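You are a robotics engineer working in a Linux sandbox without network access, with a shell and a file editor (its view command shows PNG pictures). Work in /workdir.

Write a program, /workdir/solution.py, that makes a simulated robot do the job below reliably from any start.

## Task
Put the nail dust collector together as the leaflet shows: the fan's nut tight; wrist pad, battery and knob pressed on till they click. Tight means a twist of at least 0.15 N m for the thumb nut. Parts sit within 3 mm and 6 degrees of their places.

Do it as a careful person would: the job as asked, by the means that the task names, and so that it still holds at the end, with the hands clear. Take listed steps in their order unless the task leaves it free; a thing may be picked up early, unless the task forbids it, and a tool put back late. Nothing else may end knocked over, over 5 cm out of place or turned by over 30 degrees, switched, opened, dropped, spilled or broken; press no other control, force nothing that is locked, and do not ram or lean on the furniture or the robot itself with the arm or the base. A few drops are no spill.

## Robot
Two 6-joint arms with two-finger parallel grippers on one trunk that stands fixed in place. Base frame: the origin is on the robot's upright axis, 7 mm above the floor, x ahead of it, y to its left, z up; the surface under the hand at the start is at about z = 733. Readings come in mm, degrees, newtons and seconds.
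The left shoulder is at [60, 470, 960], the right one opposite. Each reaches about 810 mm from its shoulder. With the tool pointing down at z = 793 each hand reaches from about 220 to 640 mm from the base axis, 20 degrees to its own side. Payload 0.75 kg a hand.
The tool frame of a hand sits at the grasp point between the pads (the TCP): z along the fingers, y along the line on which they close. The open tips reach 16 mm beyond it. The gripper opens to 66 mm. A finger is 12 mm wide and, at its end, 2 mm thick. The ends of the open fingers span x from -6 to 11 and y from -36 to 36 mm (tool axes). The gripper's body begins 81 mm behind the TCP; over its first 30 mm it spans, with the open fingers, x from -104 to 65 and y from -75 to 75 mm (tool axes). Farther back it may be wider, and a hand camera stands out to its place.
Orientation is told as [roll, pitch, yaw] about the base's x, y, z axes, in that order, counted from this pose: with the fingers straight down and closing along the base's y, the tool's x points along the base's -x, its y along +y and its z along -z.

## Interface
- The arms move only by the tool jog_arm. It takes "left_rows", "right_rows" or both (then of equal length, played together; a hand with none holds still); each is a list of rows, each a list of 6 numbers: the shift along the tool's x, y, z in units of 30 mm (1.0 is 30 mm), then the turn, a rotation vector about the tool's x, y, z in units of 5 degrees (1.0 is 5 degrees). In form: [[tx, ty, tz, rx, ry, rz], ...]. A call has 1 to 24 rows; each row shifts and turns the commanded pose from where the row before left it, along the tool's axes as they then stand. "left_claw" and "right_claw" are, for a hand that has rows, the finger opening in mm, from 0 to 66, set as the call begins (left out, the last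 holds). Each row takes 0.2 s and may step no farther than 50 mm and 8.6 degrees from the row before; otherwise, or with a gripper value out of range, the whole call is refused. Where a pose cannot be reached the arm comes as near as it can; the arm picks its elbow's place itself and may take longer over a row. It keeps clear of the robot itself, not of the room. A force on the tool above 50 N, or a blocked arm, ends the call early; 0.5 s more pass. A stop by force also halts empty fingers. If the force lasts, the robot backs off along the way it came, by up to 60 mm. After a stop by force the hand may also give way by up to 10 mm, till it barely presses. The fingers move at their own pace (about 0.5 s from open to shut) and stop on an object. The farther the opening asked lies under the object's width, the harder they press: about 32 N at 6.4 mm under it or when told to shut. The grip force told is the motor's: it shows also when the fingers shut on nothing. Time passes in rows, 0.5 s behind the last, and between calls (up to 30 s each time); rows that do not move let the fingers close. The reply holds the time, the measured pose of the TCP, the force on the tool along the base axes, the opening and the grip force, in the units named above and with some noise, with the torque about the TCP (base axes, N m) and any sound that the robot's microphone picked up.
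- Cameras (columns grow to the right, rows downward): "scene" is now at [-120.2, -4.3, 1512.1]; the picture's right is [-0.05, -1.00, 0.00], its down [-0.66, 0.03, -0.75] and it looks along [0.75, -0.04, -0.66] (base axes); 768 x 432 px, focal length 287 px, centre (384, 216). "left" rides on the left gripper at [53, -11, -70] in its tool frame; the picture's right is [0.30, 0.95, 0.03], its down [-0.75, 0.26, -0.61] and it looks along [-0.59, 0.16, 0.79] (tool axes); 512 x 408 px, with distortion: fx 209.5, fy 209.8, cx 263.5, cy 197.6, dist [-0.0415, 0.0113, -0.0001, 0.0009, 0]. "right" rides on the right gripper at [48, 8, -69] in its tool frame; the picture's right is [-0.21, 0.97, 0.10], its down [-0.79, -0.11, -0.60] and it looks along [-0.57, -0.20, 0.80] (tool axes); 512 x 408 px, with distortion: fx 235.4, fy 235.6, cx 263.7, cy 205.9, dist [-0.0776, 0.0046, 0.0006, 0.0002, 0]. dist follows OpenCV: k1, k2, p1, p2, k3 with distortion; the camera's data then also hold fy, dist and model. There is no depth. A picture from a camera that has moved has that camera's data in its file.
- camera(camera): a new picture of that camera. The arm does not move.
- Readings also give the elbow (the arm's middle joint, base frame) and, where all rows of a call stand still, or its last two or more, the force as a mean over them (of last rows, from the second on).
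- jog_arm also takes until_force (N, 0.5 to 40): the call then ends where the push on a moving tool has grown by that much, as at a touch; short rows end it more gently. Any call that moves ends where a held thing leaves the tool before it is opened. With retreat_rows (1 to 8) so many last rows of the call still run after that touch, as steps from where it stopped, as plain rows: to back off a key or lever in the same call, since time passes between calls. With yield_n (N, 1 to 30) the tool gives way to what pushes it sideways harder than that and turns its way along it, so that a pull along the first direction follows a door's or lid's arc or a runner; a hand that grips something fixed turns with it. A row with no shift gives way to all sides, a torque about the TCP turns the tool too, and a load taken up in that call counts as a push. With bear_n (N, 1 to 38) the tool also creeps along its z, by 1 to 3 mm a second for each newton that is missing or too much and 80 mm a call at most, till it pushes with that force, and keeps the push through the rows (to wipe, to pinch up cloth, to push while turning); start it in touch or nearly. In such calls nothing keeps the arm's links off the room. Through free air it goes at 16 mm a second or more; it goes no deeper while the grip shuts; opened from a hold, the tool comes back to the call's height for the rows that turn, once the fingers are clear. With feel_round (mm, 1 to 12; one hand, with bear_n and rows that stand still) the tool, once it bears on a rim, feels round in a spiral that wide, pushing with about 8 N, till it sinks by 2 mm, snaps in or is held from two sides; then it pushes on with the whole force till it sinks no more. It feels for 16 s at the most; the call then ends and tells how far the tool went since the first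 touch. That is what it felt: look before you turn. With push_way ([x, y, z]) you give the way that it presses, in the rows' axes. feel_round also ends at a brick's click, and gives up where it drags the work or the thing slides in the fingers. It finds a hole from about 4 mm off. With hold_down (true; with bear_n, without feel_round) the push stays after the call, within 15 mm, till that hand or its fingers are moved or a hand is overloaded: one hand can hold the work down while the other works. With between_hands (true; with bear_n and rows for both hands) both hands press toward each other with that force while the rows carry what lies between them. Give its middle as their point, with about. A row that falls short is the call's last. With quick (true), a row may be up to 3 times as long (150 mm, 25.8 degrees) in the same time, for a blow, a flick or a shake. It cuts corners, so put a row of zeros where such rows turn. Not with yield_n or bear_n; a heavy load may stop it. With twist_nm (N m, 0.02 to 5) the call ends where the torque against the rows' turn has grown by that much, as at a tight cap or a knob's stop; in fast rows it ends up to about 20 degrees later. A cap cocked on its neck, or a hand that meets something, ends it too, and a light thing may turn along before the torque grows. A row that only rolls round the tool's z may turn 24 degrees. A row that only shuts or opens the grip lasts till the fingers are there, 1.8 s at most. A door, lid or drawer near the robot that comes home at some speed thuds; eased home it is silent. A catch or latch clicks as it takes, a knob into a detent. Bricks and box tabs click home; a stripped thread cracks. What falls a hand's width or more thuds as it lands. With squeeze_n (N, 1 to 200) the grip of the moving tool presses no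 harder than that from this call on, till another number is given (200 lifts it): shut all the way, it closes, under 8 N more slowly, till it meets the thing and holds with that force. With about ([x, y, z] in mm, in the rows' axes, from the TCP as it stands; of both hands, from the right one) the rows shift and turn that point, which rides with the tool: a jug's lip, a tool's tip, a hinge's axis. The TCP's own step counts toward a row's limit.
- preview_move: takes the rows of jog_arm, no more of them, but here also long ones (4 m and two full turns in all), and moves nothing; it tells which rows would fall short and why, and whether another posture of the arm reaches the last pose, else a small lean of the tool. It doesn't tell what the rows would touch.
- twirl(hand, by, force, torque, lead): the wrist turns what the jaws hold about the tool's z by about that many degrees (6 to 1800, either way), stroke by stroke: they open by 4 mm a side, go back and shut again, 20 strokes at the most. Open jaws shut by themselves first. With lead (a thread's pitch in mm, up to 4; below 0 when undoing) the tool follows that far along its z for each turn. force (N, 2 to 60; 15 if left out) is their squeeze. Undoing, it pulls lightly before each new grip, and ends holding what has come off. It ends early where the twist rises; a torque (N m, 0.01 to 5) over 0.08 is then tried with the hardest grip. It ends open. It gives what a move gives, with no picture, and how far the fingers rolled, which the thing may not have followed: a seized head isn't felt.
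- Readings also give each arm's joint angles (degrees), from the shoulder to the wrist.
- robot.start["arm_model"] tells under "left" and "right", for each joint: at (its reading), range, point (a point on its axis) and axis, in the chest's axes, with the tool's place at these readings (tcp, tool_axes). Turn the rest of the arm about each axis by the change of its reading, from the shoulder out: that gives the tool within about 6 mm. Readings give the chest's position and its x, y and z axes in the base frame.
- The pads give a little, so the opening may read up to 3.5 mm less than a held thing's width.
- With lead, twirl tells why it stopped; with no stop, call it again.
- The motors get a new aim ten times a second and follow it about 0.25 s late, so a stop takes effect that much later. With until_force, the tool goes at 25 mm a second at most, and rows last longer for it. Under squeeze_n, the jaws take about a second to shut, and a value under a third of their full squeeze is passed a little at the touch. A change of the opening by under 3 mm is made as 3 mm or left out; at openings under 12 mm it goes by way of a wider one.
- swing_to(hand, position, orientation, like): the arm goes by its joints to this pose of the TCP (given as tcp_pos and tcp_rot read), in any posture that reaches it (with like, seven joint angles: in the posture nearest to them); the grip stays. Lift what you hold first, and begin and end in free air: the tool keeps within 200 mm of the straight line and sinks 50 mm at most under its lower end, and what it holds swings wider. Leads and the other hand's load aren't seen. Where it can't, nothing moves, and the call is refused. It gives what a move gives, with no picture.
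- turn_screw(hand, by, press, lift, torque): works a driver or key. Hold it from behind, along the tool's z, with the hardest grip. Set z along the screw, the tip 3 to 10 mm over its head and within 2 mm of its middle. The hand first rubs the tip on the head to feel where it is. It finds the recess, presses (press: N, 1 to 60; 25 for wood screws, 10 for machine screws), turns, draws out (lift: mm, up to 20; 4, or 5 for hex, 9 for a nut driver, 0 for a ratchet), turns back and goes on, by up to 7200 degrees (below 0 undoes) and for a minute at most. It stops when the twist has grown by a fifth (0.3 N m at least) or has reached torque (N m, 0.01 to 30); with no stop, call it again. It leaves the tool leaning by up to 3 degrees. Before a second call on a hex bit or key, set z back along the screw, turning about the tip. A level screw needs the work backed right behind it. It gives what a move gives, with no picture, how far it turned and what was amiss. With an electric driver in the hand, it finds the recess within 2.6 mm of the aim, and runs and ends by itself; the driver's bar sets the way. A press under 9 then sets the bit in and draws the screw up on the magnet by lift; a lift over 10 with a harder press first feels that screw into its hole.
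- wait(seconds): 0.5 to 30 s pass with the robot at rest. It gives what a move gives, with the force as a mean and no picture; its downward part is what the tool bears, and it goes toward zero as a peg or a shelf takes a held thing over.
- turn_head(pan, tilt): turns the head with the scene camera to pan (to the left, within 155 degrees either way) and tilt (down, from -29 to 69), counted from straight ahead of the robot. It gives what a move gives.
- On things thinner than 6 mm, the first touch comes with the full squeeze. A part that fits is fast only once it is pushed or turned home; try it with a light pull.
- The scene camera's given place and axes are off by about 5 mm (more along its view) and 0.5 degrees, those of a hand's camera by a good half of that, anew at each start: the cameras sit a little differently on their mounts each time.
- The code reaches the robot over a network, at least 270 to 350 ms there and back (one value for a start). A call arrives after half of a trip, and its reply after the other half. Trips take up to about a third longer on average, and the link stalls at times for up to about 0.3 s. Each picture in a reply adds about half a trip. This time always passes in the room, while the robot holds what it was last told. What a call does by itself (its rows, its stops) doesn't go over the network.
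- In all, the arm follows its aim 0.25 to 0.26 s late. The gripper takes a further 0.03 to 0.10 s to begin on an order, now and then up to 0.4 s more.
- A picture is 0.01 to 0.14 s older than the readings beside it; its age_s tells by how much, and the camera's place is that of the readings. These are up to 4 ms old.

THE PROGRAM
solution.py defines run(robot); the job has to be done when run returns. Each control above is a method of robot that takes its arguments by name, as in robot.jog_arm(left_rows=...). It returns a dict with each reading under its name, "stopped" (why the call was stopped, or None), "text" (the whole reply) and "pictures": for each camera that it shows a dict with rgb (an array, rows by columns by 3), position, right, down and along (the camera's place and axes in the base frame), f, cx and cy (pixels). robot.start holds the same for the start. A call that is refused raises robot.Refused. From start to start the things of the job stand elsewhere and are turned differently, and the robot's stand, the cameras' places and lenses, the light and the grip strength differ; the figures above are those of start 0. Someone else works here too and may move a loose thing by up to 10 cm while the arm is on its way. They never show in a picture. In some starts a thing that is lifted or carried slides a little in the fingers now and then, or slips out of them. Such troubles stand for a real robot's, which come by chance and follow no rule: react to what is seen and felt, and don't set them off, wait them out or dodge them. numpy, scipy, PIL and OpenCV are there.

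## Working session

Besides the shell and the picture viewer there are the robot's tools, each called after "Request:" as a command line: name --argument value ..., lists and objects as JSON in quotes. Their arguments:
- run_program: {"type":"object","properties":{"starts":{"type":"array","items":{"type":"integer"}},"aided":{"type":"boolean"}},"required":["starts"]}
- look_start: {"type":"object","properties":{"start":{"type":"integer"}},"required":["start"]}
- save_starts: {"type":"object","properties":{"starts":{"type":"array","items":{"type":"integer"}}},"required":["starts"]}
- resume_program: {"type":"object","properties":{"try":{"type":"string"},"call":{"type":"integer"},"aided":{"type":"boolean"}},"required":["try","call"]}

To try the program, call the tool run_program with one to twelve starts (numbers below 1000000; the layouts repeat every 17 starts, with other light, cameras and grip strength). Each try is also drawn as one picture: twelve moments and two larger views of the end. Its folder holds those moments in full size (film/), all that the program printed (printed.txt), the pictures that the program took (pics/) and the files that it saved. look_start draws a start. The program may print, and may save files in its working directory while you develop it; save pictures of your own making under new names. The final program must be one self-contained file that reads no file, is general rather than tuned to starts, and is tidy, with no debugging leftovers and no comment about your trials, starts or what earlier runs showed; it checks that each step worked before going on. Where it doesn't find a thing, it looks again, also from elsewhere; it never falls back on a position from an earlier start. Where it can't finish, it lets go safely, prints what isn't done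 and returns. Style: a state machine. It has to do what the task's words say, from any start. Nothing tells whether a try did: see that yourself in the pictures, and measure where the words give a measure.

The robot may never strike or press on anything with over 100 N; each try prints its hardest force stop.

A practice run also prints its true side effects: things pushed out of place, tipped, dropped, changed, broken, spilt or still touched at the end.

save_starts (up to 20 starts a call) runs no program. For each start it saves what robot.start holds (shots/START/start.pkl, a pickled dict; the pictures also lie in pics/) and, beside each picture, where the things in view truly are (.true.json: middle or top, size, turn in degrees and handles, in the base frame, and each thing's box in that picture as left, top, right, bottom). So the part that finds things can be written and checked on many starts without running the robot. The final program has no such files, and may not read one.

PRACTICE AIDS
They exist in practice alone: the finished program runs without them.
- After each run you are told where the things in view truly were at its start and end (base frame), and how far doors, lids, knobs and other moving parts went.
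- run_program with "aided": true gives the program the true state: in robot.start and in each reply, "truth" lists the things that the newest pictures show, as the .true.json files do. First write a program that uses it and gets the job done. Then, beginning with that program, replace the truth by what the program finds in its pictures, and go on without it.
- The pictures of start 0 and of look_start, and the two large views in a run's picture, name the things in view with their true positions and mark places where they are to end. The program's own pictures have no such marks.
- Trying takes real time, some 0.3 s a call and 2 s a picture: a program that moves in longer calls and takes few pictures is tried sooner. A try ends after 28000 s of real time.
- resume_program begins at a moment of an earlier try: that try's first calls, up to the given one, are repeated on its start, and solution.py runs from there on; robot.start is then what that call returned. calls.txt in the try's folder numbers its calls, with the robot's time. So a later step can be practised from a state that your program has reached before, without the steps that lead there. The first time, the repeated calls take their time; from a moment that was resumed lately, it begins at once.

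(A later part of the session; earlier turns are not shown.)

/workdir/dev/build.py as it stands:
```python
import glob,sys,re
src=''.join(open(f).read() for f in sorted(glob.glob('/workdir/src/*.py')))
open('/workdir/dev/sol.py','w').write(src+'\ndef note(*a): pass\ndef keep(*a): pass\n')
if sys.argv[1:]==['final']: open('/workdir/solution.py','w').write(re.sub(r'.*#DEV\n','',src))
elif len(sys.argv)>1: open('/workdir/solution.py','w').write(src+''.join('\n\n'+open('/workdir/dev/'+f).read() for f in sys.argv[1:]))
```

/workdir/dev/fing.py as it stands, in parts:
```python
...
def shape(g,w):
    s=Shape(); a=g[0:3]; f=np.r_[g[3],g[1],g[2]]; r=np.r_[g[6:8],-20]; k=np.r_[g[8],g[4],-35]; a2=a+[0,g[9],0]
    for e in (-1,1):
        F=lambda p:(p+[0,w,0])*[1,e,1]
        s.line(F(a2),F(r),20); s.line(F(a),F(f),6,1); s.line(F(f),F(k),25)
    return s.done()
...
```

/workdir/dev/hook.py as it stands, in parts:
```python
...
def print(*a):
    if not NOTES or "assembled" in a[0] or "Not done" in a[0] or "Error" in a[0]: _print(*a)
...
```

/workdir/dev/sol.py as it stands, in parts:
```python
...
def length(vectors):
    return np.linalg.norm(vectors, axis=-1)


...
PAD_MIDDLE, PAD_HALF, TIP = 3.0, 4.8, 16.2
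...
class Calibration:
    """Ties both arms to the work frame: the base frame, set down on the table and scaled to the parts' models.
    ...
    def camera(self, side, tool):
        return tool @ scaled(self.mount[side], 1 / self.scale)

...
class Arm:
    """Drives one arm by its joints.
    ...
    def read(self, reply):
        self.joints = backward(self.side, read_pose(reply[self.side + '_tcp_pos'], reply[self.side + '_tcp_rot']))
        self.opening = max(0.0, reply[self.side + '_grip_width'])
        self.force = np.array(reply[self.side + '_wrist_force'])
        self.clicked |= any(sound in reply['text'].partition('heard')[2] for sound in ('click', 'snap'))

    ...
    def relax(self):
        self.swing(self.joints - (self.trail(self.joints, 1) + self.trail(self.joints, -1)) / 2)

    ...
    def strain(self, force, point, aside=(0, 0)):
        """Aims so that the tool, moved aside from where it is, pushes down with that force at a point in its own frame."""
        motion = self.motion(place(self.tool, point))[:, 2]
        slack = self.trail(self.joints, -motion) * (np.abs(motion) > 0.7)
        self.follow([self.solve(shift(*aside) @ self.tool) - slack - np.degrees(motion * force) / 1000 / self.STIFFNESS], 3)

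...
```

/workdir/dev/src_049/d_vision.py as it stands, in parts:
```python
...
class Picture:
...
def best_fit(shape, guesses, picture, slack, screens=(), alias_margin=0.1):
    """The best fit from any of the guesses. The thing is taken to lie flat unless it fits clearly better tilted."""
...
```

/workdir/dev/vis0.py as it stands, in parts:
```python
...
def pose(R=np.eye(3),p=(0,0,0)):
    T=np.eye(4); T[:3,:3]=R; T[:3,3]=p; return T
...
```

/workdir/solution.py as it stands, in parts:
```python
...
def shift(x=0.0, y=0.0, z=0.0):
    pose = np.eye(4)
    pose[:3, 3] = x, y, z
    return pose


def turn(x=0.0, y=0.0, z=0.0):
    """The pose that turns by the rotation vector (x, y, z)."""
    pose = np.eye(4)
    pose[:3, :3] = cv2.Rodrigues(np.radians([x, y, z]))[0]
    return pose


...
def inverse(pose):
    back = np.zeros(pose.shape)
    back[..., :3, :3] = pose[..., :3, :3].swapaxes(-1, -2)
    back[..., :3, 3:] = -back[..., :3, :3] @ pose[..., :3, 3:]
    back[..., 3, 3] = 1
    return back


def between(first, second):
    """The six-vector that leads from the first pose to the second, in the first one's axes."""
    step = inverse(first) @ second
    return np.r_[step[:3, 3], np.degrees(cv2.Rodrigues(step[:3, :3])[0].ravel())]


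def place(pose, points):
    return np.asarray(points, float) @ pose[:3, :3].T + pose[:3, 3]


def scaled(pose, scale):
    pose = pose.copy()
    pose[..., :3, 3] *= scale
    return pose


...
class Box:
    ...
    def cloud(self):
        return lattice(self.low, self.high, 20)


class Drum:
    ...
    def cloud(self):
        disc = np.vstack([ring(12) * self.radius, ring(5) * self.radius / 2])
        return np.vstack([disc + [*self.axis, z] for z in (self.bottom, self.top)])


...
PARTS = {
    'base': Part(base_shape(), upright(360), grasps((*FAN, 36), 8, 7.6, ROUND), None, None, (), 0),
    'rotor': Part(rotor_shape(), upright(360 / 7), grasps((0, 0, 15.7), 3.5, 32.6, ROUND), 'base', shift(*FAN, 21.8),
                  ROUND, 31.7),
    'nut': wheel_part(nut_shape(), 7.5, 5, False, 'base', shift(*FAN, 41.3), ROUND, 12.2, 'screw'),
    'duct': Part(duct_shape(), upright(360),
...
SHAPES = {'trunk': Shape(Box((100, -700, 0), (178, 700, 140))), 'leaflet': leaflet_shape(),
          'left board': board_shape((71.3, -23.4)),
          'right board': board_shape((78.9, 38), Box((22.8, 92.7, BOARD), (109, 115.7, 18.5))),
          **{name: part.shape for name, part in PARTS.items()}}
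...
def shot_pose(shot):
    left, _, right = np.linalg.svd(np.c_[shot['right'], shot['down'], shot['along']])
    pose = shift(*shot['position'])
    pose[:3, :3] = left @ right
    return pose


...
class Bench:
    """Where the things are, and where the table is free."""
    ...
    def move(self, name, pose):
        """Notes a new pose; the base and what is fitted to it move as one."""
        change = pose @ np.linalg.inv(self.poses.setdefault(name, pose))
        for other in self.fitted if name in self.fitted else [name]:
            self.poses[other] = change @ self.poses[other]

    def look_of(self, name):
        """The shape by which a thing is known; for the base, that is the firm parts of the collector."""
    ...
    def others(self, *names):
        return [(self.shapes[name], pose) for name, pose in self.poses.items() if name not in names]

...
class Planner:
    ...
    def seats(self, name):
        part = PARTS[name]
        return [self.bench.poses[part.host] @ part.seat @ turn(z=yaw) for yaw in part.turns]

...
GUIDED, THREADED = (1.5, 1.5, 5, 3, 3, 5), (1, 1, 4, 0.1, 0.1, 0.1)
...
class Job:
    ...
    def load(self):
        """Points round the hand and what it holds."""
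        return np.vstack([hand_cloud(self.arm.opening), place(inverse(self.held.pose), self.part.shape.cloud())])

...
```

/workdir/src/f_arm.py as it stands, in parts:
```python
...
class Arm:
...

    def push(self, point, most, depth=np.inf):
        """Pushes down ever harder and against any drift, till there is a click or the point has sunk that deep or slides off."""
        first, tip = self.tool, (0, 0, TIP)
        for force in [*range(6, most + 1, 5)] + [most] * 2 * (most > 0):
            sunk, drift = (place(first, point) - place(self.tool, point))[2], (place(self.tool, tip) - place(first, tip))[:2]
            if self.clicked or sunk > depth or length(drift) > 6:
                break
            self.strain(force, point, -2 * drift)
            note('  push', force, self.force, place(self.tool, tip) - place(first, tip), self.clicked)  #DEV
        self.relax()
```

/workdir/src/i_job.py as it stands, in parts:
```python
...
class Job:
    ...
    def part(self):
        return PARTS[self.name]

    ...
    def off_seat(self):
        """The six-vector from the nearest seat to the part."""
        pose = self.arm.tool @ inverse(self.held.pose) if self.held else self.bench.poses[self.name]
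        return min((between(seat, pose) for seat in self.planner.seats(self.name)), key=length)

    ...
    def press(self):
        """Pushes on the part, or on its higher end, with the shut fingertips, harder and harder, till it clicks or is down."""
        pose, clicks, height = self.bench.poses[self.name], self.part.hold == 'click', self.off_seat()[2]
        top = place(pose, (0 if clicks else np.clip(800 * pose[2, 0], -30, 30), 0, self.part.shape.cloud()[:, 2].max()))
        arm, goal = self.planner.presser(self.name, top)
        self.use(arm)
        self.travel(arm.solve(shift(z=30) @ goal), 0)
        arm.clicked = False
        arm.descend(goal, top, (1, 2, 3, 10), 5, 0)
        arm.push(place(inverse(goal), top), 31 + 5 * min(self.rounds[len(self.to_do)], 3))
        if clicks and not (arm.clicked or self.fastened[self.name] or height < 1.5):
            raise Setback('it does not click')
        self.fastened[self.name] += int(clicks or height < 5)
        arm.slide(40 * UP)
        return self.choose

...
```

```bash
cd /workdir && cmp solution.py dev/final_049.py && echo same && cd dev && cat > q146.py <<'E'
from dv import *
import json
from PIL import Image
for k in (602,629,655,681,706,734,761,788,814):
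    S=json.load(open(f'/workdir/runs/049_start146/pics/{k}_right.json')); S['rgb']=np.array(Image.open(f'/workdir/runs/049_start146/pics/{k}_right.png').convert('RGB'))
    W=lambda T: shift(450,0)@scaled(inverse(shift(450,0,739))@T,1/0.9856)
    pic=Picture(S,W(shot_pose(S)))
    b=Bench(); b.poses={'base':W(shift(490,-72,739)@turn(z=83))}
    for n in list(PARTS)[1:8]: b.poses[n]=b.poses[PARTS[n].host]@PARTS[n].seat
    b.fitted=list(b.poses); b.checked=list(b.poses)
    sh=b.look_of('base'); E=shift(*pic.eye)
    g=[E@turn(a,c,d)@inverse(E)@b.poses['base'] for a in(-4,0,4) for c in(-4,0,4) for d in (-4,0,4)]
    m=best_fit(sh,g,pic,(20,20,20,4,4,8))
    seat=m.pose@PARTS['battery'].seat
    b.move('base',m.pose); scr=b.others('battery')
    out=[]
    for slack in (GUIDED,(1.5,1.5,5,6,6,5)):
        g=[shift(z=z)@seat for z in(0,11,23)]
        if slack!=GUIDED: g=[seat@shift(z=z+12)@turn(a,c)@shift(z=-12) for z in(0,6) for a in(-4,0,4) for c in(-4,0,4)]
        t=best_fit(SHAPES['battery'],g,pic,slack,scr)
        out+=[round(t.share,2),between(seat,t.pose),(place(t.pose,(0,0,68))-place(seat,(0,0,68)))[:2]]
    print(k,round(m.share,2),m.count,*out)
E
python q146.py; grep -n "def best_fit" -A22 ../src/d_vision.py; grep -n "^def fit" -A40 ../src/d_vision.py
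```

```text
same
602 0.75 194 0.87 [-0.68 -1.24  5.53 -3.18 -0.38 -0.55] [-2.4  -0.61] 0.89 [-0.88 -1.18  5.58 -3.16 -0.36 -0.37] [-2.47 -0.79]
629 0.69 411 0.92 [-1.79 -0.9   6.05 -2.12 -0.26 -1.29] [-1.77 -1.73] 0.93 [-1.8  -0.73  6.22 -2.1  -0.26 -1.31] [-1.91 -1.71]
655 0.79 219 0.89 [-0.13 -0.21  4.63 -2.71 -0.79  0.14] [-2.94 -0.41] 0.91 [-0.1  -0.26  4.55 -2.73 -0.79  0.06] [-2.91 -0.39]
681 0.77 364 0.86 [-2.74 -0.04  6.87 -2.7  -0.08 -1.24] [-3.34 -2.17] 0.93 [-0.96 -0.24  8.6  -3.14 -2.36 -1.12] [-3.78 -3.03]
706 0.69 389 0.93 [-1.74  0.12  7.63 -1.6  -0.76  0.01] [-2.28 -2.12] 0.96 [-0.7  -0.72  7.92 -2.51 -2.01  1.16] [-2.58 -2.55]
734 0.68 392 0.87 [ 0.35  0.3   7.9  -2.13 -2.6  -0.19] [-3.01 -2.16] 0.89 [ 0.1  -1.04  6.72 -2.82 -2.45 -0.37] [-2.56 -2.33]
761 0.63 388 0.95 [-1.34  0.62  7.31 -1.78 -1.38 -0.63] [-3.05 -2.31] 0.96 [-0.73  0.19  6.88 -1.96 -1.91 -0.18] [-2.85 -2.39]
788 0.78 368 0.87 [-2.26 -0.31  6.69 -2.56 -0.08 -1.57] [-2.83 -1.79] 0.89 [-2.19 -0.38  6.39 -2.56 -0.08 -1.44] [-2.77 -1.74]
814 0.71 411 0.93 [-1.42 -0.84  1.78 -2.05 -0.36 -0.93] [-1.85 -1.49] 0.92 [-1.42 -0.8   1.8  -2.04 -0.36 -0.91] [-1.88 -1.49]
161:def best_fit(shape, guesses, picture, slack, screens=(), alias_margin=0.1):
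162-    """The best fit from any of the guesses. The thing is taken to lie flat unless it fits clearly better tilted."""
163-    def best(poses, allowed):
164-        match = max((fit(shape, pose, [picture], allowed, (10, 8, 6, 4, 3, 2, 2), screens) for pose in poses), key=merit)
165-        return unaliased(shape, match, picture, allowed, screens, alias_margin)
166-
167-    free = best(guesses, slack)
168-    if tilt_of(free.pose) < 0.5:
169-        return free
170-    flat = best([flattened(shape, pose) for pose in [free.pose] + guesses], level(slack))
171-    return flat if merit(flat) > 0.85 * merit(free) else free
172-
173-
174-class EdgeMaps:
175-    """How well the edges of a picture, laid on level planes, agree with each direction and tint."""
176-
177-    def __init__(self, picture, low, high, pitch):
178-        self.picture, self.window = picture, (low, high, pitch)
179-        self.gradients, self.fields, self.maps = {}, {}, {}
180-
181-    def gradient(self, height):
182-        if height not in self.gradients:
183-            colours, shown = self.picture.plan_view(*self.window, height)
110:def fit(shape, pose, pictures, slack, reaches=(8, 6, 4, 3, 2, 2), screens=(), pivot=None):
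111-    """Moves the pose till the shape's edges lie on those in the pictures.
112-
113-    slack tells how far it may be off along and about the axes of the pivot."""
114-    pivot = shift(*pose[:3, 3]) if pivot is None else pivot
115-    stiffness = np.diag(2.0 / np.square(slack))
116-    local, step = inverse(pivot) @ pose, np.zeros(6)
117-    for reach in reaches:
118-        found = [picture.edges(shape, pose, reach, screens) for picture in pictures]
119-        points, slopes, offsets, clarity = (np.concatenate(column) for column in zip(*found))
120-        if len(points) < 10:
121-            return Fit(pose, 0.0, 0, np.zeros((6, 6)))
122-        levers = points - place(pivot, step[:3])
123-        jacobian = np.c_[slopes @ pivot[:3, :3], np.radians(np.cross(levers, slopes)) @ pivot[:3, :3]]
124-        for power in (1, 2, 2):
125-            weights = clarity / (1 + (offsets / (0.25 * reach + 0.2)) ** 2) ** power
126-            information = jacobian.T @ (jacobian * weights[:, None])
127-            change = np.linalg.solve(information + stiffness, jacobian.T @ (weights * offsets) - stiffness @ step)
128-            step, offsets = step + change, offsets - jacobian @ change
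129-        pose = pivot @ nudge(step) @ local
130-    matched = (np.abs(offsets) < np.maximum(0.8, shape.play * length(slopes))) & (clarity > 0.1)
131-    spacing = np.concatenate([picture.spacing(edges[0]) for picture, edges in zip(pictures, found)])
132-    return Fit(pose, float(np.average(matched, weights=spacing)), len(points), information)
133-
134-
135-def tilt_of(pose):
136-    """How far the pose's most upright axis is from the vertical."""
137-    return arccos(np.abs(pose[2, :3]).max())
138-
139-
140-def flattened(shape, pose):
141-    """The pose turned about the shape's middle till it has no tilt."""
142-    axis, middle = pose[:3, np.abs(pose[2, :3]).argmax()], shift(*shape.middle(pose))
143-    return middle @ turn(*unit(np.cross(axis, UP * axis[2])) * tilt_of(pose)) @ inverse(middle) @ pose
144-
145-
146-def level(slack):
147-    return np.r_[slack[:3], np.minimum(slack[3:5], 0.15), slack[5]]
148-
149-
150-def merit(match):
```

```bash
cd /workdir/dev && cat > probe146.py <<'E'
import pickle
np.set_printoptions(precision=1, suppress=True, linewidth=200)
def note(*a): print(*a)
def keep(*a): pass
ASIDE = np.array([0.0, 0.0])
def run(robot):
    class R: start = pickle.load(open('/workdir/shots/0/start.pkl', 'rb'))
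    cal = Calibration(R.start)
    arm = Arm(R, 'right', cal); arm.other = Arm(R, 'left', cal); arm.robot = robot
    arm.read(robot.start); arm.relax()
    first, tip, most = arm.tool, (0, 0, TIP), 41
    point = (3, 0, TIP)
    for force in [*range(6, most + 1, 5)] + [most] * 2:
        drift = (place(arm.tool, tip) - place(first, tip))[:2] - ASIDE * min(force / 20, 1)
        if arm.clicked or length(drift) > 6:
            break
        arm.strain(force, point, -2 * drift)
        note('push', force, arm.force, place(arm.tool, tip) - place(first, tip), arm.clicked)
    r = robot.camera(camera='right')
    for t in r.get('truth') or ():
        if 'battery' in t['name']: print({k: v for k, v in t.items() if k != 'box'})
E
python build.py probe146.py
```

```text
(no output)
```

Request:
resume_program --try "049_start146" --call 584 --aided true

```text
start 146: the program ran to its end; ended at 1455 s after 12 calls; force stops 0; side effects: dc battery is still touched; picture: runs/053_start146/film.png
truly, at the start (base frame, mm): dust collector base middle [500.0, -65.0, 765.0], turned 86.0 degrees; black fan rotor middle [572.0, 149.0, 754.0], turned 71.0 degrees; white fan duct middle [561.0, 340.0, 783.0], turned 131.0 degrees; teal carbon filter middle [468.0, -423.0, 752.0], turned 8.0 degrees; yellow pleated filter middle [387.0, -298.0, 752.0], turned 102.0 degrees; metal grille middle [569.0, -249.0, 752.0], turned 10.0 degrees; thumb nut middle [475.0, 138.0, 751.0], turned -101.0 degrees; pink wrist pad middle [678.0, -404.0, 760.0], turned -68.0 degrees; blue battery pack middle [400.0, 267.0, 756.0], turned -83.0 degrees; black speed knob middle [594.0, -420.0, 753.0], turned -51.0 degrees; duct board middle [517.0, 215.0, 746.0],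 turned -88.0 degrees; filter board middle [522.0, -336.0, 748.0], turned -78.0 degrees
truly, at the end (base frame, mm): dust collector base middle [490.0, -72.0, 765.0], turned 83.0 degrees; black fan rotor middle [475.0, -108.0, 770.0], turned 44.0 degrees; white fan duct middle [486.0, -110.0, 794.0], turned 83.0 degrees; yellow pleated filter middle [474.0, -109.0, 820.0], turned 83.0 degrees; metal grille middle [475.0, -108.0, 836.0], turned 83.0 degrees; thumb nut middle [474.0, -108.0, 786.0], turned 159.0 degrees; pink wrist pad middle [542.0, -117.0, 837.0], turned 83.0 degrees; blue battery pack middle [463.0, -4.0, 795.0], turned -97.0 degrees; duct board middle [518.0, 217.0, 746.0], turned -88.0 degrees; leaflet middle [801.0, 63.0, 871.0], turned -91.0 degrees; filter board middle [515.0, -337.0, 748.0], turned -79.0 degrees
push 6 [ 0.4  0.2 10.4] [ 0.1  0.  -0.2] False
push 11 [ 3.2  3.4 13.5] [ 0.1  0.  -0.2] False
push 16 [ 4.2  5.  19.5] [ 0.1 -0.1 -0.3] False
push 21 [ 5.9  7.6 29.5] [ 0.1 -0.3 -0.5] False
push 26 [ 3.7  4.1 26.8] [ 0.  -0.3 -0.4] False
push 31 [ 1.3  2.3 26.8] [-0.2 -0.5 -0.7] False
push 36 [ 8.6 11.6 40.1] [-0.1 -0.6 -0.8] False
push 41 [ 5.4  5.4 39.4] [-0.3 -0.4 -1.1] False
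push 41 [ 4.7  5.8 38.5] [-0.3 -0.4 -1.2] False
push 41 [ 8.5 10.1 38.3] [-0.4 -0.5 -1.2] False
{'name': 'blue battery pack', 'centre': [463.0, -4.0, 795.0], 'size': [38.0, 23.0, 67.0], 'yaw': -97.0, 'tilt': 4, 'foot_top_z': [760.0, 829.0]}
```

```bash
cd /workdir/dev && sed -i 's/ASIDE = np.array(\[0.0, 0.0\])/ASIDE = np.array([2.7, 2.0])/' probe146.py && python build.py probe146.py
```

```text
(no output)
```

Request:
resume_program --try "049_start146" --call 584 --aided true

```text
start 146: the program ran to its end; ended at 1449 s after 8 calls; force stops 0; side effects: dc battery is still touched; picture: runs/054_start146/film.png
truly, at the start (base frame, mm): dust collector base middle [500.0, -65.0, 765.0], turned 86.0 degrees; black fan rotor middle [572.0, 149.0, 754.0], turned 71.0 degrees; white fan duct middle [561.0, 340.0, 783.0], turned 131.0 degrees; teal carbon filter middle [468.0, -423.0, 752.0], turned 8.0 degrees; yellow pleated filter middle [387.0, -298.0, 752.0], turned 102.0 degrees; metal grille middle [569.0, -249.0, 752.0], turned 10.0 degrees; thumb nut middle [475.0, 138.0, 751.0], turned -101.0 degrees; pink wrist pad middle [678.0, -404.0, 760.0], turned -68.0 degrees; blue battery pack middle [400.0, 267.0, 756.0], turned -83.0 degrees; black speed knob middle [594.0, -420.0, 753.0], turned -51.0 degrees; duct board middle [517.0, 215.0, 746.0], turned -88.0 degrees; filter board middle [522.0, -336.0, 748.0], turned -78.0 degrees
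truly, at the end (base frame, mm): dust collector base middle [491.0, -72.0, 765.0], turned 83.0 degrees; white fan duct middle [486.0, -110.0, 794.0], turned 83.0 degrees; yellow pleated filter middle [474.0, -109.0, 820.0], turned 83.0 degrees; metal grille middle [475.0, -108.0, 836.0], turned 83.0 degrees; pink wrist pad middle [542.0, -117.0, 837.0], turned 83.0 degrees; blue battery pack middle [464.0, -4.0, 791.0], turned -98.0 degrees; duct board middle [518.0, 217.0, 746.0], turned -88.0 degrees; leaflet middle [801.0, 63.0, 871.0], turned -91.0 degrees; filter board middle [515.0, -337.0, 748.0], turned -79.0 degrees
push 6 [-2.7 -3.5  8.1] [-0.4 -0.5 -0.1] False
push 11 [-4.8 -6.5 14.5] [ 1.3 -0.1 -0.4] False
push 16 [-2.3 -2.8 18.9] [ 1.5 -0.5 -0.6] False
push 21 [-5.6 -6.6 22.5] [ 2.1 -0.4 -0.8] False
push 26 [-5.5 -7.4 25.2] [ 2.5 -0.4 -0.8] False
push 31 [-1.  -2.2 25.5] [ 0.6  0.1 -4.9] True
{'name': 'blue battery pack', 'centre': [464.0, -4.0, 791.0], 'size': [38.0, 23.0, 67.0], 'yaw': -98.0, 'tilt': 2, 'foot_top_z': [757.0, 825.0]}
```

```bash
cd /workdir/dev && python - <<'E'
def sub(path, a, b):
    s = open(path).read(); assert s.count(a) == 1, (path, a, s.count(a)); open(path, 'w').write(s.replace(a, b))
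sub('../src/f_arm.py', '''    def push(self, point, most, depth=np.inf):
        """Pushes down ever harder and against any drift, till there is a click or the point has sunk that deep or slides off."""
        first, tip = self.tool, (0, 0, TIP)
        for force in [*range(6, most + 1, 5)] + [most] * 2 * (most > 0):
            sunk, drift = (place(first, point) - place(self.tool, point))[2], (place(self.tool, tip) - place(first, tip))[:2]
''', '''    def push(self, point, most, depth=np.inf, aside=(0, 0)):
        """Pushes down ever harder and against any drift, till there is a click or the point has sunk that deep or slides off.

        As the push grows, the fingertips are led that far aside."""
        first, tip = self.tool, (0, 0, TIP)
        for force in [*range(6, most + 1, 5)] + [most] * 2 * (most > 0):
            sunk = (place(first, point) - place(self.tool, point))[2]
            drift = (place(self.tool, tip) - place(first, tip))[:2] - np.multiply(aside, min(force / 20, 1))
''')
sub('../src/i_job.py', '''        """Pushes on the part, or on its higher end, with the shut fingertips, harder and harder, till it clicks or is down."""
        pose, clicks, height = self.bench.poses[self.name], self.part.hold == 'click', self.off_seat()[2]
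        top = place(pose, (0 if clicks else np.clip(800 * pose[2, 0], -30, 30), 0, self.part.shape.cloud()[:, 2].max()))
''', '''        """Pushes on the part, or on its higher end, with the shut fingertips, harder and harder, till it clicks or is down.

        A part that clicks jams if it is cocked, so its top is led over its seat meanwhile."""
        pose, clicks, height = self.bench.poses[self.name], self.part.hold == 'click', self.off_seat()[2]
        top = place(pose, (0 if clicks else np.clip(800 * pose[2, 0], -30, 30), 0, self.part.shape.cloud()[:, 2].max()))
        righting = np.clip(self.planner.seats(self.name)[0][:2, 3] - top[:2], -3, 3) * clicks
''')
sub('../src/i_job.py', '''31 + 5 * min(self.rounds[len(self.to_do)], 3))''', '''31 + 5 * min(self.rounds[len(self.to_do)], 3), aside=righting)''')
E
python build.py final && cd .. && python -c "import ast;ast.parse(open('solution.py').read())" && diff dev/final_049.py solution.py; awk 'length>130' solution.py | wc -l; grep -n "'pad':\|'knob':\|def pad_part\|def knob_part" -A1 src/c_parts.py | cut -c1-200; grep -n "'click'" src/c_parts.py | cut -c1-220
```

```text
1105,1106c1105,1108
<     def push(self, point, most, depth=np.inf):
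<         """Pushes down ever harder and against any drift, till there is a click or the point has sunk that deep or slides off."""
---
>     def push(self, point, most, depth=np.inf, aside=(0, 0)):
>         """Pushes down ever harder and against any drift, till there is a click or the point has sunk that deep or slides off.
> 
>         As the push grows, the fingertips are led that far aside."""
1109c1111,1112
<             sunk, drift = (place(first, point) - place(self.tool, point))[2], (place(self.tool, tip) - place(first, tip))[:2]
---
>             sunk = (place(first, point) - place(self.tool, point))[2]
>             drift = (place(self.tool, tip) - place(first, tip))[:2] - np.multiply(aside, min(force / 20, 1))
2405c2408,2410
<         """Pushes on the part, or on its higher end, with the shut fingertips, harder and harder, till it clicks or is down."""
---
>         """Pushes on the part, or on its higher end, with the shut fingertips, harder and harder, till it clicks or is down.
> 
>         A part that clicks jams if it is cocked, so its top is led over its seat meanwhile."""
2407a2413
>         righting = np.clip(self.planner.seats(self.name)[0][:2, 3] - top[:2], -3, 3) * clicks
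2413c2419
<         arm.push(place(inverse(goal), top), 31 + 5 * min(self.rounds[len(self.to_do)], 3))
---
>         arm.push(place(inverse(goal), top), 31 + 5 * min(self.rounds[len(self.to_do)], 3), aside=righting)
0
202:def pad_part():
203-    side, other_side = shift(0, 16, 13.4) @ turn(x=90), shift(0, -16, 13.4) @ turn(x=-90)
--
240:    'pad': pad_part(),
241-    'battery': battery_part(),
242:    'knob': wheel_part(wheel_shape(17.4, DARK, CHARCOAL, 3.1), 11, 6, True, 'base', shift(*PIN, 40.4), ROUND, 9.1, 'click'),
243-}
211:                HALVES, 11, 'click', (29, 4.3))
221:    return Part(battery_shape(), rests, choices, 'base', shift(*WELL, 17.1), HALVES, 23.3, 'click', (19, 11.4))
242:    'knob': wheel_part(wheel_shape(17.4, DARK, CHARCOAL, 3.1), 11, 6, True, 'base', shift(*PIN, 40.4), ROUND, 9.1, 'click'),
```

```bash
cd /workdir && cp solution.py dev/final_055.py && rm -rf dev/src_055 && cp -r src dev/src_055 && grep -c -E "note\(|keep\(|#DEV|open\(|pickle|truth" solution.py
```

```text
0
```

Request:
run_program --starts '[154,155,156,157,158,159,160,161,162,163,164,165]'

```text
start 154: the program ran to its end; ended at 2840 s after 1048 calls; force stops 0; side effects: none; picture: runs/055_start154/film.png
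truly, at the start (base frame, mm): dust collector base middle [479.0, -39.0, 763.0], turned -87.0 degrees; black fan rotor middle [563.0, 155.0, 751.0], turned 128.0 degrees; white fan duct middle [584.0, 414.0, 779.0], turned 15.0 degrees; teal carbon filter middle [333.0, -243.0, 749.0], turned 163.0 degrees; yellow pleated filter middle [402.0, -399.0, 749.0], turned -147.0 degrees; metal grille middle [538.0, -219.0, 749.0], turned 148.0 degrees; thumb nut middle [300.0, 8.0, 742.0], turned -158.0 degrees; pink wrist pad middle [641.0, -392.0, 757.0], turned -96.0 degrees; blue battery pack middle [378.0, 266.0, 753.0], turned 81.0 degrees; black speed knob middle [679.0, -263.0, 745.0], turned 56.0 degrees; duct board middle [458.0, 260.0, 743.0], turned -91.0 degrees; filter board middle [490.0, -317.0, 745.0], turned -83.0 degrees
truly, at the end (base frame, mm): dust collector base middle [352.0, -21.0, 763.0], turned -74.0 degrees; black fan rotor middle [353.0, 20.0, 768.0], turned 58.0 degrees; white fan duct middle [342.0, 16.0, 792.0], turned -74.0 degrees; teal carbon filter middle [452.0, -163.0, 750.0], turned -69.0 degrees; yellow pleated filter middle [402.0, -399.0, 749.0], turned -147.0 degrees; metal grille middle [538.0, -219.0, 749.0], turned 148.0 degrees; thumb nut middle [353.0, 20.0, 784.0], turned 113.0 degrees; pink wrist pad middle [641.0, -392.0, 757.0], turned -96.0 degrees; blue battery pack middle [378.0, 266.0, 753.0], turned 81.0 degrees; black speed knob middle [679.0, -263.0, 745.0], turned 56.0 degrees; filter board middle [490.0, -317.0, 745.0], turned -83.0 degrees; duct board middle [458.0, 260.0, 743.0], turned -91.0 degrees
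teal filter: stopped in row 18 (right hand): the held thing left the tool; the commanded pose is now the measured one
teal filter: not found
teal filter: not found
teal filter: not found
teal filter: not found
teal filter: not found
teal filter: not found
teal filter: not found
teal filter: it is not where it was
teal filter: not found
teal filter: not found
teal filter: not found
Not done: teal filter, yellow filter, grille, pad, battery, knob

start 155: the program ran to its end; ended at 1277 s after 533 calls; force stops 0; side effects: none; picture: runs/055_start155/film.png
truly, at the start (base frame, mm): dust collector base middle [494.0, -124.0, 763.0], turned -80.0 degrees; black fan rotor middle [542.0, 151.0, 751.0], turned -104.0 degrees; white fan duct middle [559.0, 300.0, 780.0], turned 168.0 degrees; teal carbon filter middle [329.0, -319.0, 749.0], turned 180.0 degrees; yellow pleated filter middle [549.0, -323.0, 749.0], turned -150.0 degrees; metal grille middle [425.0, -482.0, 749.0], turned 6.0 degrees; thumb nut middle [420.0, 68.0, 748.0], turned 48.0 degrees; pink wrist pad middle [569.0, -470.0, 759.0], turned 90.0 degrees; blue battery pack middle [416.0, 278.0, 753.0], turned -174.0 degrees; black speed knob middle [679.0, -364.0, 744.0], turned 106.0 degrees; duct board middle [473.0, 203.0, 743.0], turned -86.0 degrees; filter board middle [467.0, -403.0, 745.0], turned -90.0 degrees
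truly, at the end (base frame, mm): dust collector base middle [373.0, -105.0, 763.0], turned -48.0 degrees; white fan duct middle [348.0, -75.0, 792.0], turned -48.0 degrees; yellow pleated filter middle [357.0, -68.0, 819.0], turned -48.0 degrees; metal grille middle [357.0, -67.0, 835.0], turned 132.0 degrees; pink wrist pad middle [305.0, -114.0, 836.0], turned 132.0 degrees; blue battery pack middle [444.0, -131.0, 788.0], turned -50.0 degrees; black speed knob middle [391.0, -177.0, 785.0], turned -164.0 degrees; filter board middle [469.0, -404.0, 745.0], turned -90.0 degrees; duct board middle [473.0, 203.0, 743.0], turned -86.0 degrees
The collector is assembled.

start 156: the program ran to its end; ended at 1338 s after 532 calls; force stops 0; side effects: none; picture: runs/055_start156/film.png
truly, at the start (base frame, mm): dust collector base middle [443.0, -115.0, 770.0], turned 3.0 degrees; black fan rotor middle [472.0, 108.0, 759.0], turned 43.0 degrees; white fan duct middle [520.0, 298.0, 787.0], turned -117.0 degrees; teal carbon filter middle [411.0, -445.0, 757.0], turned 9.0 degrees; yellow pleated filter middle [517.0, -273.0, 757.0], turned 98.0 degrees; metal grille middle [407.0, -315.0, 757.0], turned -174.0 degrees; thumb nut middle [318.0, 83.0, 756.0], turned -83.0 degrees; pink wrist pad middle [569.0, -411.0, 767.0], turned 100.0 degrees; blue battery pack middle [351.0, 178.0, 761.0], turned -177.0 degrees; black speed knob middle [512.0, -436.0, 758.0], turned 179.0 degrees; duct board middle [392.0, 202.0, 751.0], turned -86.0 degrees; filter board middle [462.0, -363.0, 753.0], turned -81.0 degrees; leaflet middle [715.0, -21.0, 877.0], turned -84.0 degrees
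truly, at the end (base frame, mm): dust collector base middle [416.0, -126.0, 770.0], turned -7.0 degrees; white fan duct middle [379.0, -121.0, 799.0], turned -7.0 degrees; yellow pleated filter middle [381.0, -110.0, 825.0], turned 173.0 degrees; metal grille middle [381.0, -110.0, 840.0], turned 173.0 degrees; pink wrist pad middle [372.0, -176.0, 841.0], turned 173.0 degrees; blue battery pack middle [484.0, -100.0, 796.0], turned 173.0 degrees; black speed knob middle [475.0, -167.0, 792.0], turned -143.0 degrees; filter board middle [463.0, -363.0, 753.0], turned -81.0 degrees; duct board middle [392.0, 202.0, 751.0], turned -86.0 degrees
The collector is assembled.

start 157: the program ran to its end; ended at 1586 s after 619 calls; force stops 0; side effects: none; picture: runs/055_start157/film.png
truly, at the start (base frame, mm): dust collector base middle [421.0, 32.0, 766.0], turned 107.0 degrees; black fan rotor middle [640.0, -331.0, 755.0], turned -90.0 degrees; white fan duct middle [485.0, 457.0, 784.0], turned -76.0 degrees; teal carbon filter middle [389.0, -204.0, 752.0], turned -109.0 degrees; yellow pleated filter middle [437.0, 261.0, 753.0], turned 101.0 degrees; metal grille middle [627.0, -80.0, 751.0], turned 86.0 degrees; thumb nut middle [363.0, 153.0, 746.0], turned -176.0 degrees; pink wrist pad middle [707.0, -273.0, 758.0], turned -13.0 degrees; blue battery pack middle [490.0, -273.0, 757.0], turned -31.0 degrees; black speed knob middle [633.0, 258.0, 754.0], turned 179.0 degrees; filter board middle [484.0, 336.0, 749.0], turned -72.0 degrees
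truly, at the end (base frame, mm): dust collector base middle [366.0, 2.0, 766.0], turned 91.0 degrees; white fan duct middle [367.0, -37.0, 795.0], turned 91.0 degrees; yellow pleated filter middle [356.0, -36.0, 822.0], turned 91.0 degrees; metal grille middle [356.0, -37.0, 837.0], turned 91.0 degrees; pink wrist pad middle [423.0, -35.0, 838.0], turned 91.0 degrees; blue battery pack middle [330.0, 66.0, 792.0], turned -90.0 degrees; black speed knob middle [399.0, 67.0, 788.0], turned 135.0 degrees; filter board middle [484.0, 336.0, 749.0], turned -72.0 degrees; duct board middle [558.0, -257.0, 747.0], turned -90.0 degrees
nut: it cannot be seated as it is held
pad: it does not go in
knob: it is not where it was
The collector is assembled.

start 158: the program ran to its end; ended at 1202 s after 503 calls; force stops 0; side effects: none; picture: runs/055_start158/film.png
truly, at the start (base frame, mm): dust collector base middle [350.0, -159.0, 763.0], turned 15.0 degrees; black fan rotor middle [562.0, 35.0, 752.0], turned 172.0 degrees; white fan duct middle [618.0, 172.0, 780.0], turned -30.0 degrees; teal carbon filter middle [354.0, -504.0, 751.0], turned 89.0 degrees; yellow pleated filter middle [312.0, -349.0, 751.0], turned 150.0 degrees; metal grille middle [533.0, -366.0, 751.0], turned -40.0 degrees; thumb nut middle [345.0, 93.0, 749.0], turned -116.0 degrees; pink wrist pad middle [521.0, -521.0, 760.0], turned -95.0 degrees; blue battery pack middle [388.0, 291.0, 754.0], turned 73.0 degrees; black speed knob middle [606.0, -573.0, 746.0], turned -180.0 degrees; duct board middle [463.0, 176.0, 744.0], turned -98.0 degrees; filter board middle [428.0, -450.0, 746.0], turned -95.0 degrees; leaflet middle [761.0, -200.0, 870.0], turned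 -94.0 degrees
truly, at the end (base frame, mm): dust collector base middle [346.0, -160.0, 763.0], turned 15.0 degrees; white fan duct middle [309.0, -170.0, 792.0], turned 15.0 degrees; yellow pleated filter middle [306.0, -160.0, 818.0], turned -165.0 degrees; metal grille middle [307.0, -159.0, 833.0], turned 15.0 degrees; pink wrist pad middle [324.0, -223.0, 834.0], turned 15.0 degrees; blue battery pack middle [398.0, -111.0, 788.0], turned 14.0 degrees; black speed knob middle [416.0, -175.0, 785.0], turned -25.0 degrees; filter board middle [428.0, -450.0, 746.0], turned -95.0 degrees; duct board middle [458.0, 178.0, 745.0], turned -99.0 degrees
The collector is assembled.

start 159: the program ran to its end; ended at 1229 s after 530 calls; force stops 0; side effects: none; picture: runs/055_start159/film.png
truly, at the start (base frame, mm): dust collector base middle [449.0, -117.0, 770.0], turned -86.0 degrees; black fan rotor middle [574.0, 60.0, 759.0], turned -68.0 degrees; white fan duct middle [599.0, 241.0, 787.0], turned -68.0 degrees; teal carbon filter middle [292.0, -309.0, 756.0], turned 78.0 degrees; yellow pleated filter middle [355.0, -436.0, 758.0], turned 85.0 degrees; metal grille middle [527.0, -355.0, 758.0], turned 2.0 degrees; thumb nut middle [287.0, -28.0, 751.0], turned 42.0 degrees; pink wrist pad middle [497.0, -489.0, 765.0], turned 79.0 degrees; blue battery pack middle [412.0, 303.0, 761.0], turned -26.0 degrees; black speed knob middle [624.0, -409.0, 753.0], turned -129.0 degrees; duct board middle [477.0, 174.0, 752.0], turned -91.0 degrees; filter board middle [436.0, -409.0, 753.0], turned -100.0 degrees
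truly, at the end (base frame, mm): dust collector base middle [440.0, -120.0, 770.0], turned -92.0 degrees; white fan duct middle [441.0, -82.0, 798.0], turned -92.0 degrees; yellow pleated filter middle [452.0, -83.0, 824.0], turned -92.0 degrees; metal grille middle [452.0, -83.0, 839.0], turned 88.0 degrees; pink wrist pad middle [386.0, -80.0, 841.0], turned 88.0 degrees; blue battery pack middle [471.0, -184.0, 795.0], turned -92.0 degrees; black speed knob middle [404.0, -182.0, 792.0], turned -11.0 degrees; filter board middle [436.0, -409.0, 753.0], turned -100.0 degrees; duct board middle [477.0, 174.0, 752.0], turned -91.0 degrees
The collector is assembled.

start 160: the program ran to its end; ended at 1432 s after 562 calls; force stops 0; side effects: none; picture: runs/055_start160/film.png
truly, at the start (base frame, mm): dust collector base middle [368.0, -100.0, 772.0], turned 108.0 degrees; black fan rotor middle [578.0, 143.0, 761.0], turned 144.0 degrees; white fan duct middle [488.0, 333.0, 789.0], turned 140.0 degrees; teal carbon filter middle [381.0, -331.0, 759.0], turned -166.0 degrees; yellow pleated filter middle [425.0, -468.0, 759.0], turned -77.0 degrees; metal grille middle [546.0, -219.0, 758.0], turned -69.0 degrees; thumb nut middle [378.0, 127.0, 758.0], turned 135.0 degrees; pink wrist pad middle [550.0, -299.0, 767.0], turned 161.0 degrees; blue battery pack middle [341.0, 181.0, 763.0], turned -32.0 degrees; black speed knob middle [667.0, -406.0, 754.0], turned -105.0 degrees; duct board middle [465.0, 215.0, 753.0], turned -89.0 degrees
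truly, at the end (base frame, mm): dust collector base middle [371.0, -119.0, 772.0], turned 104.0 degrees; white fan duct middle [381.0, -155.0, 800.0], turned 104.0 degrees; yellow pleated filter middle [370.0, -157.0, 826.0], turned -76.0 degrees; metal grille middle [370.0, -157.0, 841.0], turned -76.0 degrees; pink wrist pad middle [434.0, -141.0, 842.0], turned -76.0 degrees; blue battery pack middle [323.0, -65.0, 796.0], turned -77.0 degrees; black speed knob middle [388.0, -49.0, 794.0], turned -120.0 degrees; filter board middle [485.0, -379.0, 755.0], turned -76.0 degrees; duct board middle [465.0, 215.0, 753.0], turned -89.0 degrees
teal filter: it is not where it was
grille: stopped in row 7 (right hand): the held thing left the tool; the commanded pose is now the measured one
The collector is assembled.

start 161: the program ran to its end; ended at 1355 s after 551 calls; force stops 0; side effects: none; picture: runs/055_start161/film.png
truly, at the start (base frame, mm): dust collector base middle [458.0, -79.0, 757.0], turned -163.0 degrees; black fan rotor middle [546.0, 130.0, 746.0], turned -13.0 degrees; white fan duct middle [641.0, 305.0, 773.0], turned -50.0 degrees; teal carbon filter middle [418.0, -465.0, 744.0], turned -166.0 degrees; yellow pleated filter middle [392.0, -347.0, 744.0], turned 111.0 degrees; metal grille middle [561.0, -332.0, 744.0], turned -5.0 degrees; thumb nut middle [337.0, 129.0, 737.0], turned -88.0 degrees; pink wrist pad middle [617.0, -205.0, 747.0], turned 14.0 degrees; blue battery pack middle [459.0, 319.0, 747.0], turned -156.0 degrees; black speed knob middle [696.0, -476.0, 740.0], turned 166.0 degrees; duct board middle [505.0, 177.0, 738.0], turned -91.0 degrees
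truly, at the end (base frame, mm): dust collector base middle [354.0, -92.0, 757.0], turned 175.0 degrees; white fan duct middle [391.0, -95.0, 786.0], turned 175.0 degrees; yellow pleated filter middle [390.0, -106.0, 812.0], turned 175.0 degrees; metal grille middle [390.0, -106.0, 827.0], turned -5.0 degrees; pink wrist pad middle [396.0, -39.0, 829.0], turned -5.0 degrees; blue battery pack middle [286.0, -120.0, 782.0], turned -6.0 degrees; black speed knob middle [292.0, -52.0, 779.0], turned 176.0 degrees; filter board middle [489.0, -397.0, 740.0], turned -81.0 degrees
battery: it is not where it was
The collector is assembled.

start 162: the program ran to its end; ended at 1508 s after 591 calls; force stops 0; side effects: none; picture: runs/055_start162/film.png
truly, at the start (base frame, mm): dust collector base middle [370.0, 97.0, 768.0], turned -118.0 degrees; black fan rotor middle [439.0, 290.0, 757.0], turned -79.0 degrees; white fan duct middle [501.0, 505.0, 784.0], turned 54.0 degrees; teal carbon filter middle [342.0, -139.0, 755.0], turned 87.0 degrees; yellow pleated filter middle [356.0, -309.0, 755.0], turned -39.0 degrees; metal grille middle [474.0, -150.0, 755.0], turned -177.0 degrees; thumb nut middle [463.0, -304.0, 753.0], turned 118.0 degrees; pink wrist pad middle [557.0, -283.0, 763.0], turned 70.0 degrees; blue battery pack middle [275.0, 398.0, 759.0], turned -30.0 degrees; black speed knob middle [262.0, 329.0, 756.0], turned 156.0 degrees; duct board middle [375.0, 386.0, 748.0], turned -90.0 degrees; leaflet middle [690.0, 127.0, 874.0], turned -81.0 degrees; filter board middle [413.0, -204.0, 750.0], turned -86.0 degrees
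truly, at the end (base frame, mm): dust collector base middle [356.0, 117.0, 768.0], turned -128.0 degrees; white fan duct middle [379.0, 148.0, 798.0], turned -127.0 degrees; yellow pleated filter middle [389.0, 140.0, 825.0], turned -127.0 degrees; metal grille middle [388.0, 141.0, 840.0], turned -127.0 degrees; pink wrist pad middle [334.0, 183.0, 842.0], turned 53.0 degrees; blue battery pack middle [343.0, 44.0, 794.0], turned -128.0 degrees; black speed knob middle [288.0, 86.0, 791.0], turned -166.0 degrees; duct board middle [375.0, 387.0, 749.0], turned -90.0 degrees; filter board middle [413.0, -204.0, 750.0], turned -86.0 degrees
pad: it cannot be seated as it is held
battery: stopped in row 13 (left hand): the held thing left the tool; the commanded pose is now the measured one
knob: it is not where it was
The collector is assembled.

start 163: the program ran to its end; ended at 1612 s after 631 calls; force stops 0; side effects: none; picture: runs/055_start163/film.png
truly, at the start (base frame, mm): dust collector base middle [500.0, -65.0, 765.0], turned 86.0 degrees; black fan rotor middle [572.0, 149.0, 754.0], turned 71.0 degrees; white fan duct middle [561.0, 340.0, 783.0], turned 131.0 degrees; teal carbon filter middle [468.0, -423.0, 752.0], turned 8.0 degrees; yellow pleated filter middle [387.0, -298.0, 752.0], turned 102.0 degrees; metal grille middle [569.0, -249.0, 752.0], turned 10.0 degrees; thumb nut middle [475.0, 138.0, 751.0], turned -101.0 degrees; pink wrist pad middle [678.0, -404.0, 760.0], turned -68.0 degrees; blue battery pack middle [400.0, 267.0, 756.0], turned -83.0 degrees; black speed knob middle [594.0, -420.0, 753.0], turned -51.0 degrees; duct board middle [517.0, 215.0, 746.0], turned -88.0 degrees; filter board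 middle [522.0, -336.0, 748.0], turned -78.0 degrees
truly, at the end (base frame, mm): dust collector base middle [490.0, -73.0, 765.0], turned 78.0 degrees; white fan duct middle [481.0, -110.0, 794.0], turned 78.0 degrees; yellow pleated filter middle [470.0, -108.0, 820.0], turned 78.0 degrees; metal grille middle [471.0, -108.0, 836.0], turned 78.0 degrees; pink wrist pad middle [536.0, -122.0, 837.0], turned 78.0 degrees; blue battery pack middle [470.0, -3.0, 790.0], turned 77.0 degrees; black speed knob middle [537.0, -17.0, 787.0], turned 80.0 degrees; filter board middle [517.0, -337.0, 748.0], turned -79.0 degrees; duct board middle [517.0, 215.0, 746.0], turned -88.0 degrees
The collector is assembled.

start 164: the program ran to its end; ended at 1430 s after 607 calls; force stops 0; side effects: none; picture: runs/055_start164/film.png
truly, at the start (base frame, mm): dust collector base middle [438.0, -78.0, 765.0], turned -174.0 degrees; black fan rotor middle [592.0, 137.0, 754.0], turned -125.0 degrees; white fan duct middle [630.0, 324.0, 782.0], turned -26.0 degrees; teal carbon filter middle [468.0, -247.0, 752.0], turned -16.0 degrees; yellow pleated filter middle [425.0, -400.0, 752.0], turned 92.0 degrees; metal grille middle [658.0, -201.0, 749.0], turned 110.0 degrees; thumb nut middle [373.0, 52.0, 745.0], turned 108.0 degrees; pink wrist pad middle [560.0, -413.0, 760.0], turned -6.0 degrees; blue battery pack middle [406.0, 237.0, 756.0], turned -126.0 degrees; duct board middle [513.0, 237.0, 746.0], turned -102.0 degrees
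truly, at the end (base frame, mm): dust collector base middle [428.0, -86.0, 765.0], turned -177.0 degrees; white fan duct middle [465.0, -84.0, 793.0], turned -177.0 degrees; yellow pleated filter middle [466.0, -96.0, 820.0], turned -177.0 degrees; metal grille middle [466.0, -95.0, 835.0], turned -176.0 degrees; pink wrist pad middle [462.0, -29.0, 836.0], turned 3.0 degrees; blue battery pack middle [366.0, -124.0, 790.0], turned 3.0 degrees; black speed knob middle [362.0, -56.0, 787.0], turned 19.0 degrees; filter board middle [530.0, -370.0, 748.0], turned -97.0 degrees; duct board middle [513.0, 237.0, 746.0], turned -102.0 degrees
yellow filter: stopped in row 14 (right hand): the held thing left the tool; the commanded pose is now the measured one
grille: it is not on its seat
The collector is assembled.

start 165: the program ran to its end; ended at 1335 s after 559 calls; force stops 0; side effects: none; picture: runs/055_start165/film.png
truly, at the start (base frame, mm): dust collector base middle [546.0, -40.0, 770.0], turned -85.0 degrees; black fan rotor middle [639.0, 132.0, 759.0], turned 35.0 degrees; white fan duct middle [642.0, 371.0, 788.0], turned -41.0 degrees; teal carbon filter middle [367.0, -254.0, 757.0], turned 66.0 degrees; yellow pleated filter middle [411.0, -455.0, 757.0], turned -175.0 degrees; metal grille middle [569.0, -263.0, 757.0], turned -21.0 degrees; thumb nut middle [378.0, -19.0, 750.0], turned -64.0 degrees; pink wrist pad middle [588.0, -436.0, 765.0], turned -104.0 degrees; blue battery pack middle [505.0, 327.0, 761.0], turned 91.0 degrees; black speed knob middle [731.0, -353.0, 752.0], turned -31.0 degrees; duct board middle [551.0, 234.0, 751.0], turned -90.0 degrees; filter board middle [523.0, -363.0, 753.0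], turned -83.0 degrees
truly, at the end (base frame, mm): dust collector base middle [387.0, -1.0, 770.0], turned -14.0 degrees; white fan duct middle [349.0, 8.0, 799.0], turned -14.0 degrees; yellow pleated filter middle [353.0, 19.0, 826.0], turned -14.0 degrees; metal grille middle [352.0, 19.0, 842.0], turned -14.0 degrees; pink wrist pad middle [335.0, -47.0, 843.0], turned -14.0 degrees; blue battery pack middle [459.0, 16.0, 796.0], turned -15.0 degrees; black speed knob middle [442.0, -51.0, 792.0], turned 50.0 degrees; filter board middle [523.0, -363.0, 753.0], turned -83.0 degrees
The collector is assembled.
```

```bash
cd /workdir && ls runs/055_start154/pics | grep png | sed 's/.png//' | awk -F_ '$1+0>230' | sort -n | head -150 | tr '\n' ' '
```

```text
236_left 243_left 254_scene 256_left 258_scene 259_scene 261_left 263_left 266_left 274_left 277_left 280_left 283_left 293_left 298_left 300_scene 301_scene 304_left 306_left 313_right 317_right 320_right 325_scene 327_right 329_right 331_right 334_right 336_right 338_right 340_right 343_right 345_right 347_right 349_right 351_right 353_right 355_right 357_right 362_left 366_right 368_right 370_right 372_right 374_right 378_left 381_right 383_right 386_right 388_right 391_left 393_left 396_right 401_scene 403_right 405_right 407_right 410_right 412_right 414_right 416_right 418_right 420_right 422_right 425_right 427_right 429_right 431_right 433_right 437_left 440_right 442_right 444_right 446_right 448_right 453_left 456_right 458_right 460_right 462_right 465_left 467_left 471_scene 474_left 476_left 478_left 480_left 483_left 485_left 487_left 489_left 491_left 493_left 497_right 499_right 501_right 503_right 505_right 510_left 513_right 515_right 517_right 519_right 521_right 525_left 528_right 530_right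 532_right 534_right 538_left 541_left 544_right 549_scene 551_right 553_scene 554_scene 556_right 558_right 560_right 562_right 564_right 566_right 568_right 570_right 572_right 575_right 577_right 579_right 581_right 585_left 588_right 590_right 592_right 594_right 596_right 600_left 603_right 605_right 607_right 609_right 614_left 616_left 619_left 625_scene 627_left 629_left 631_left 633_left 635_left 637_left 639_left 
```

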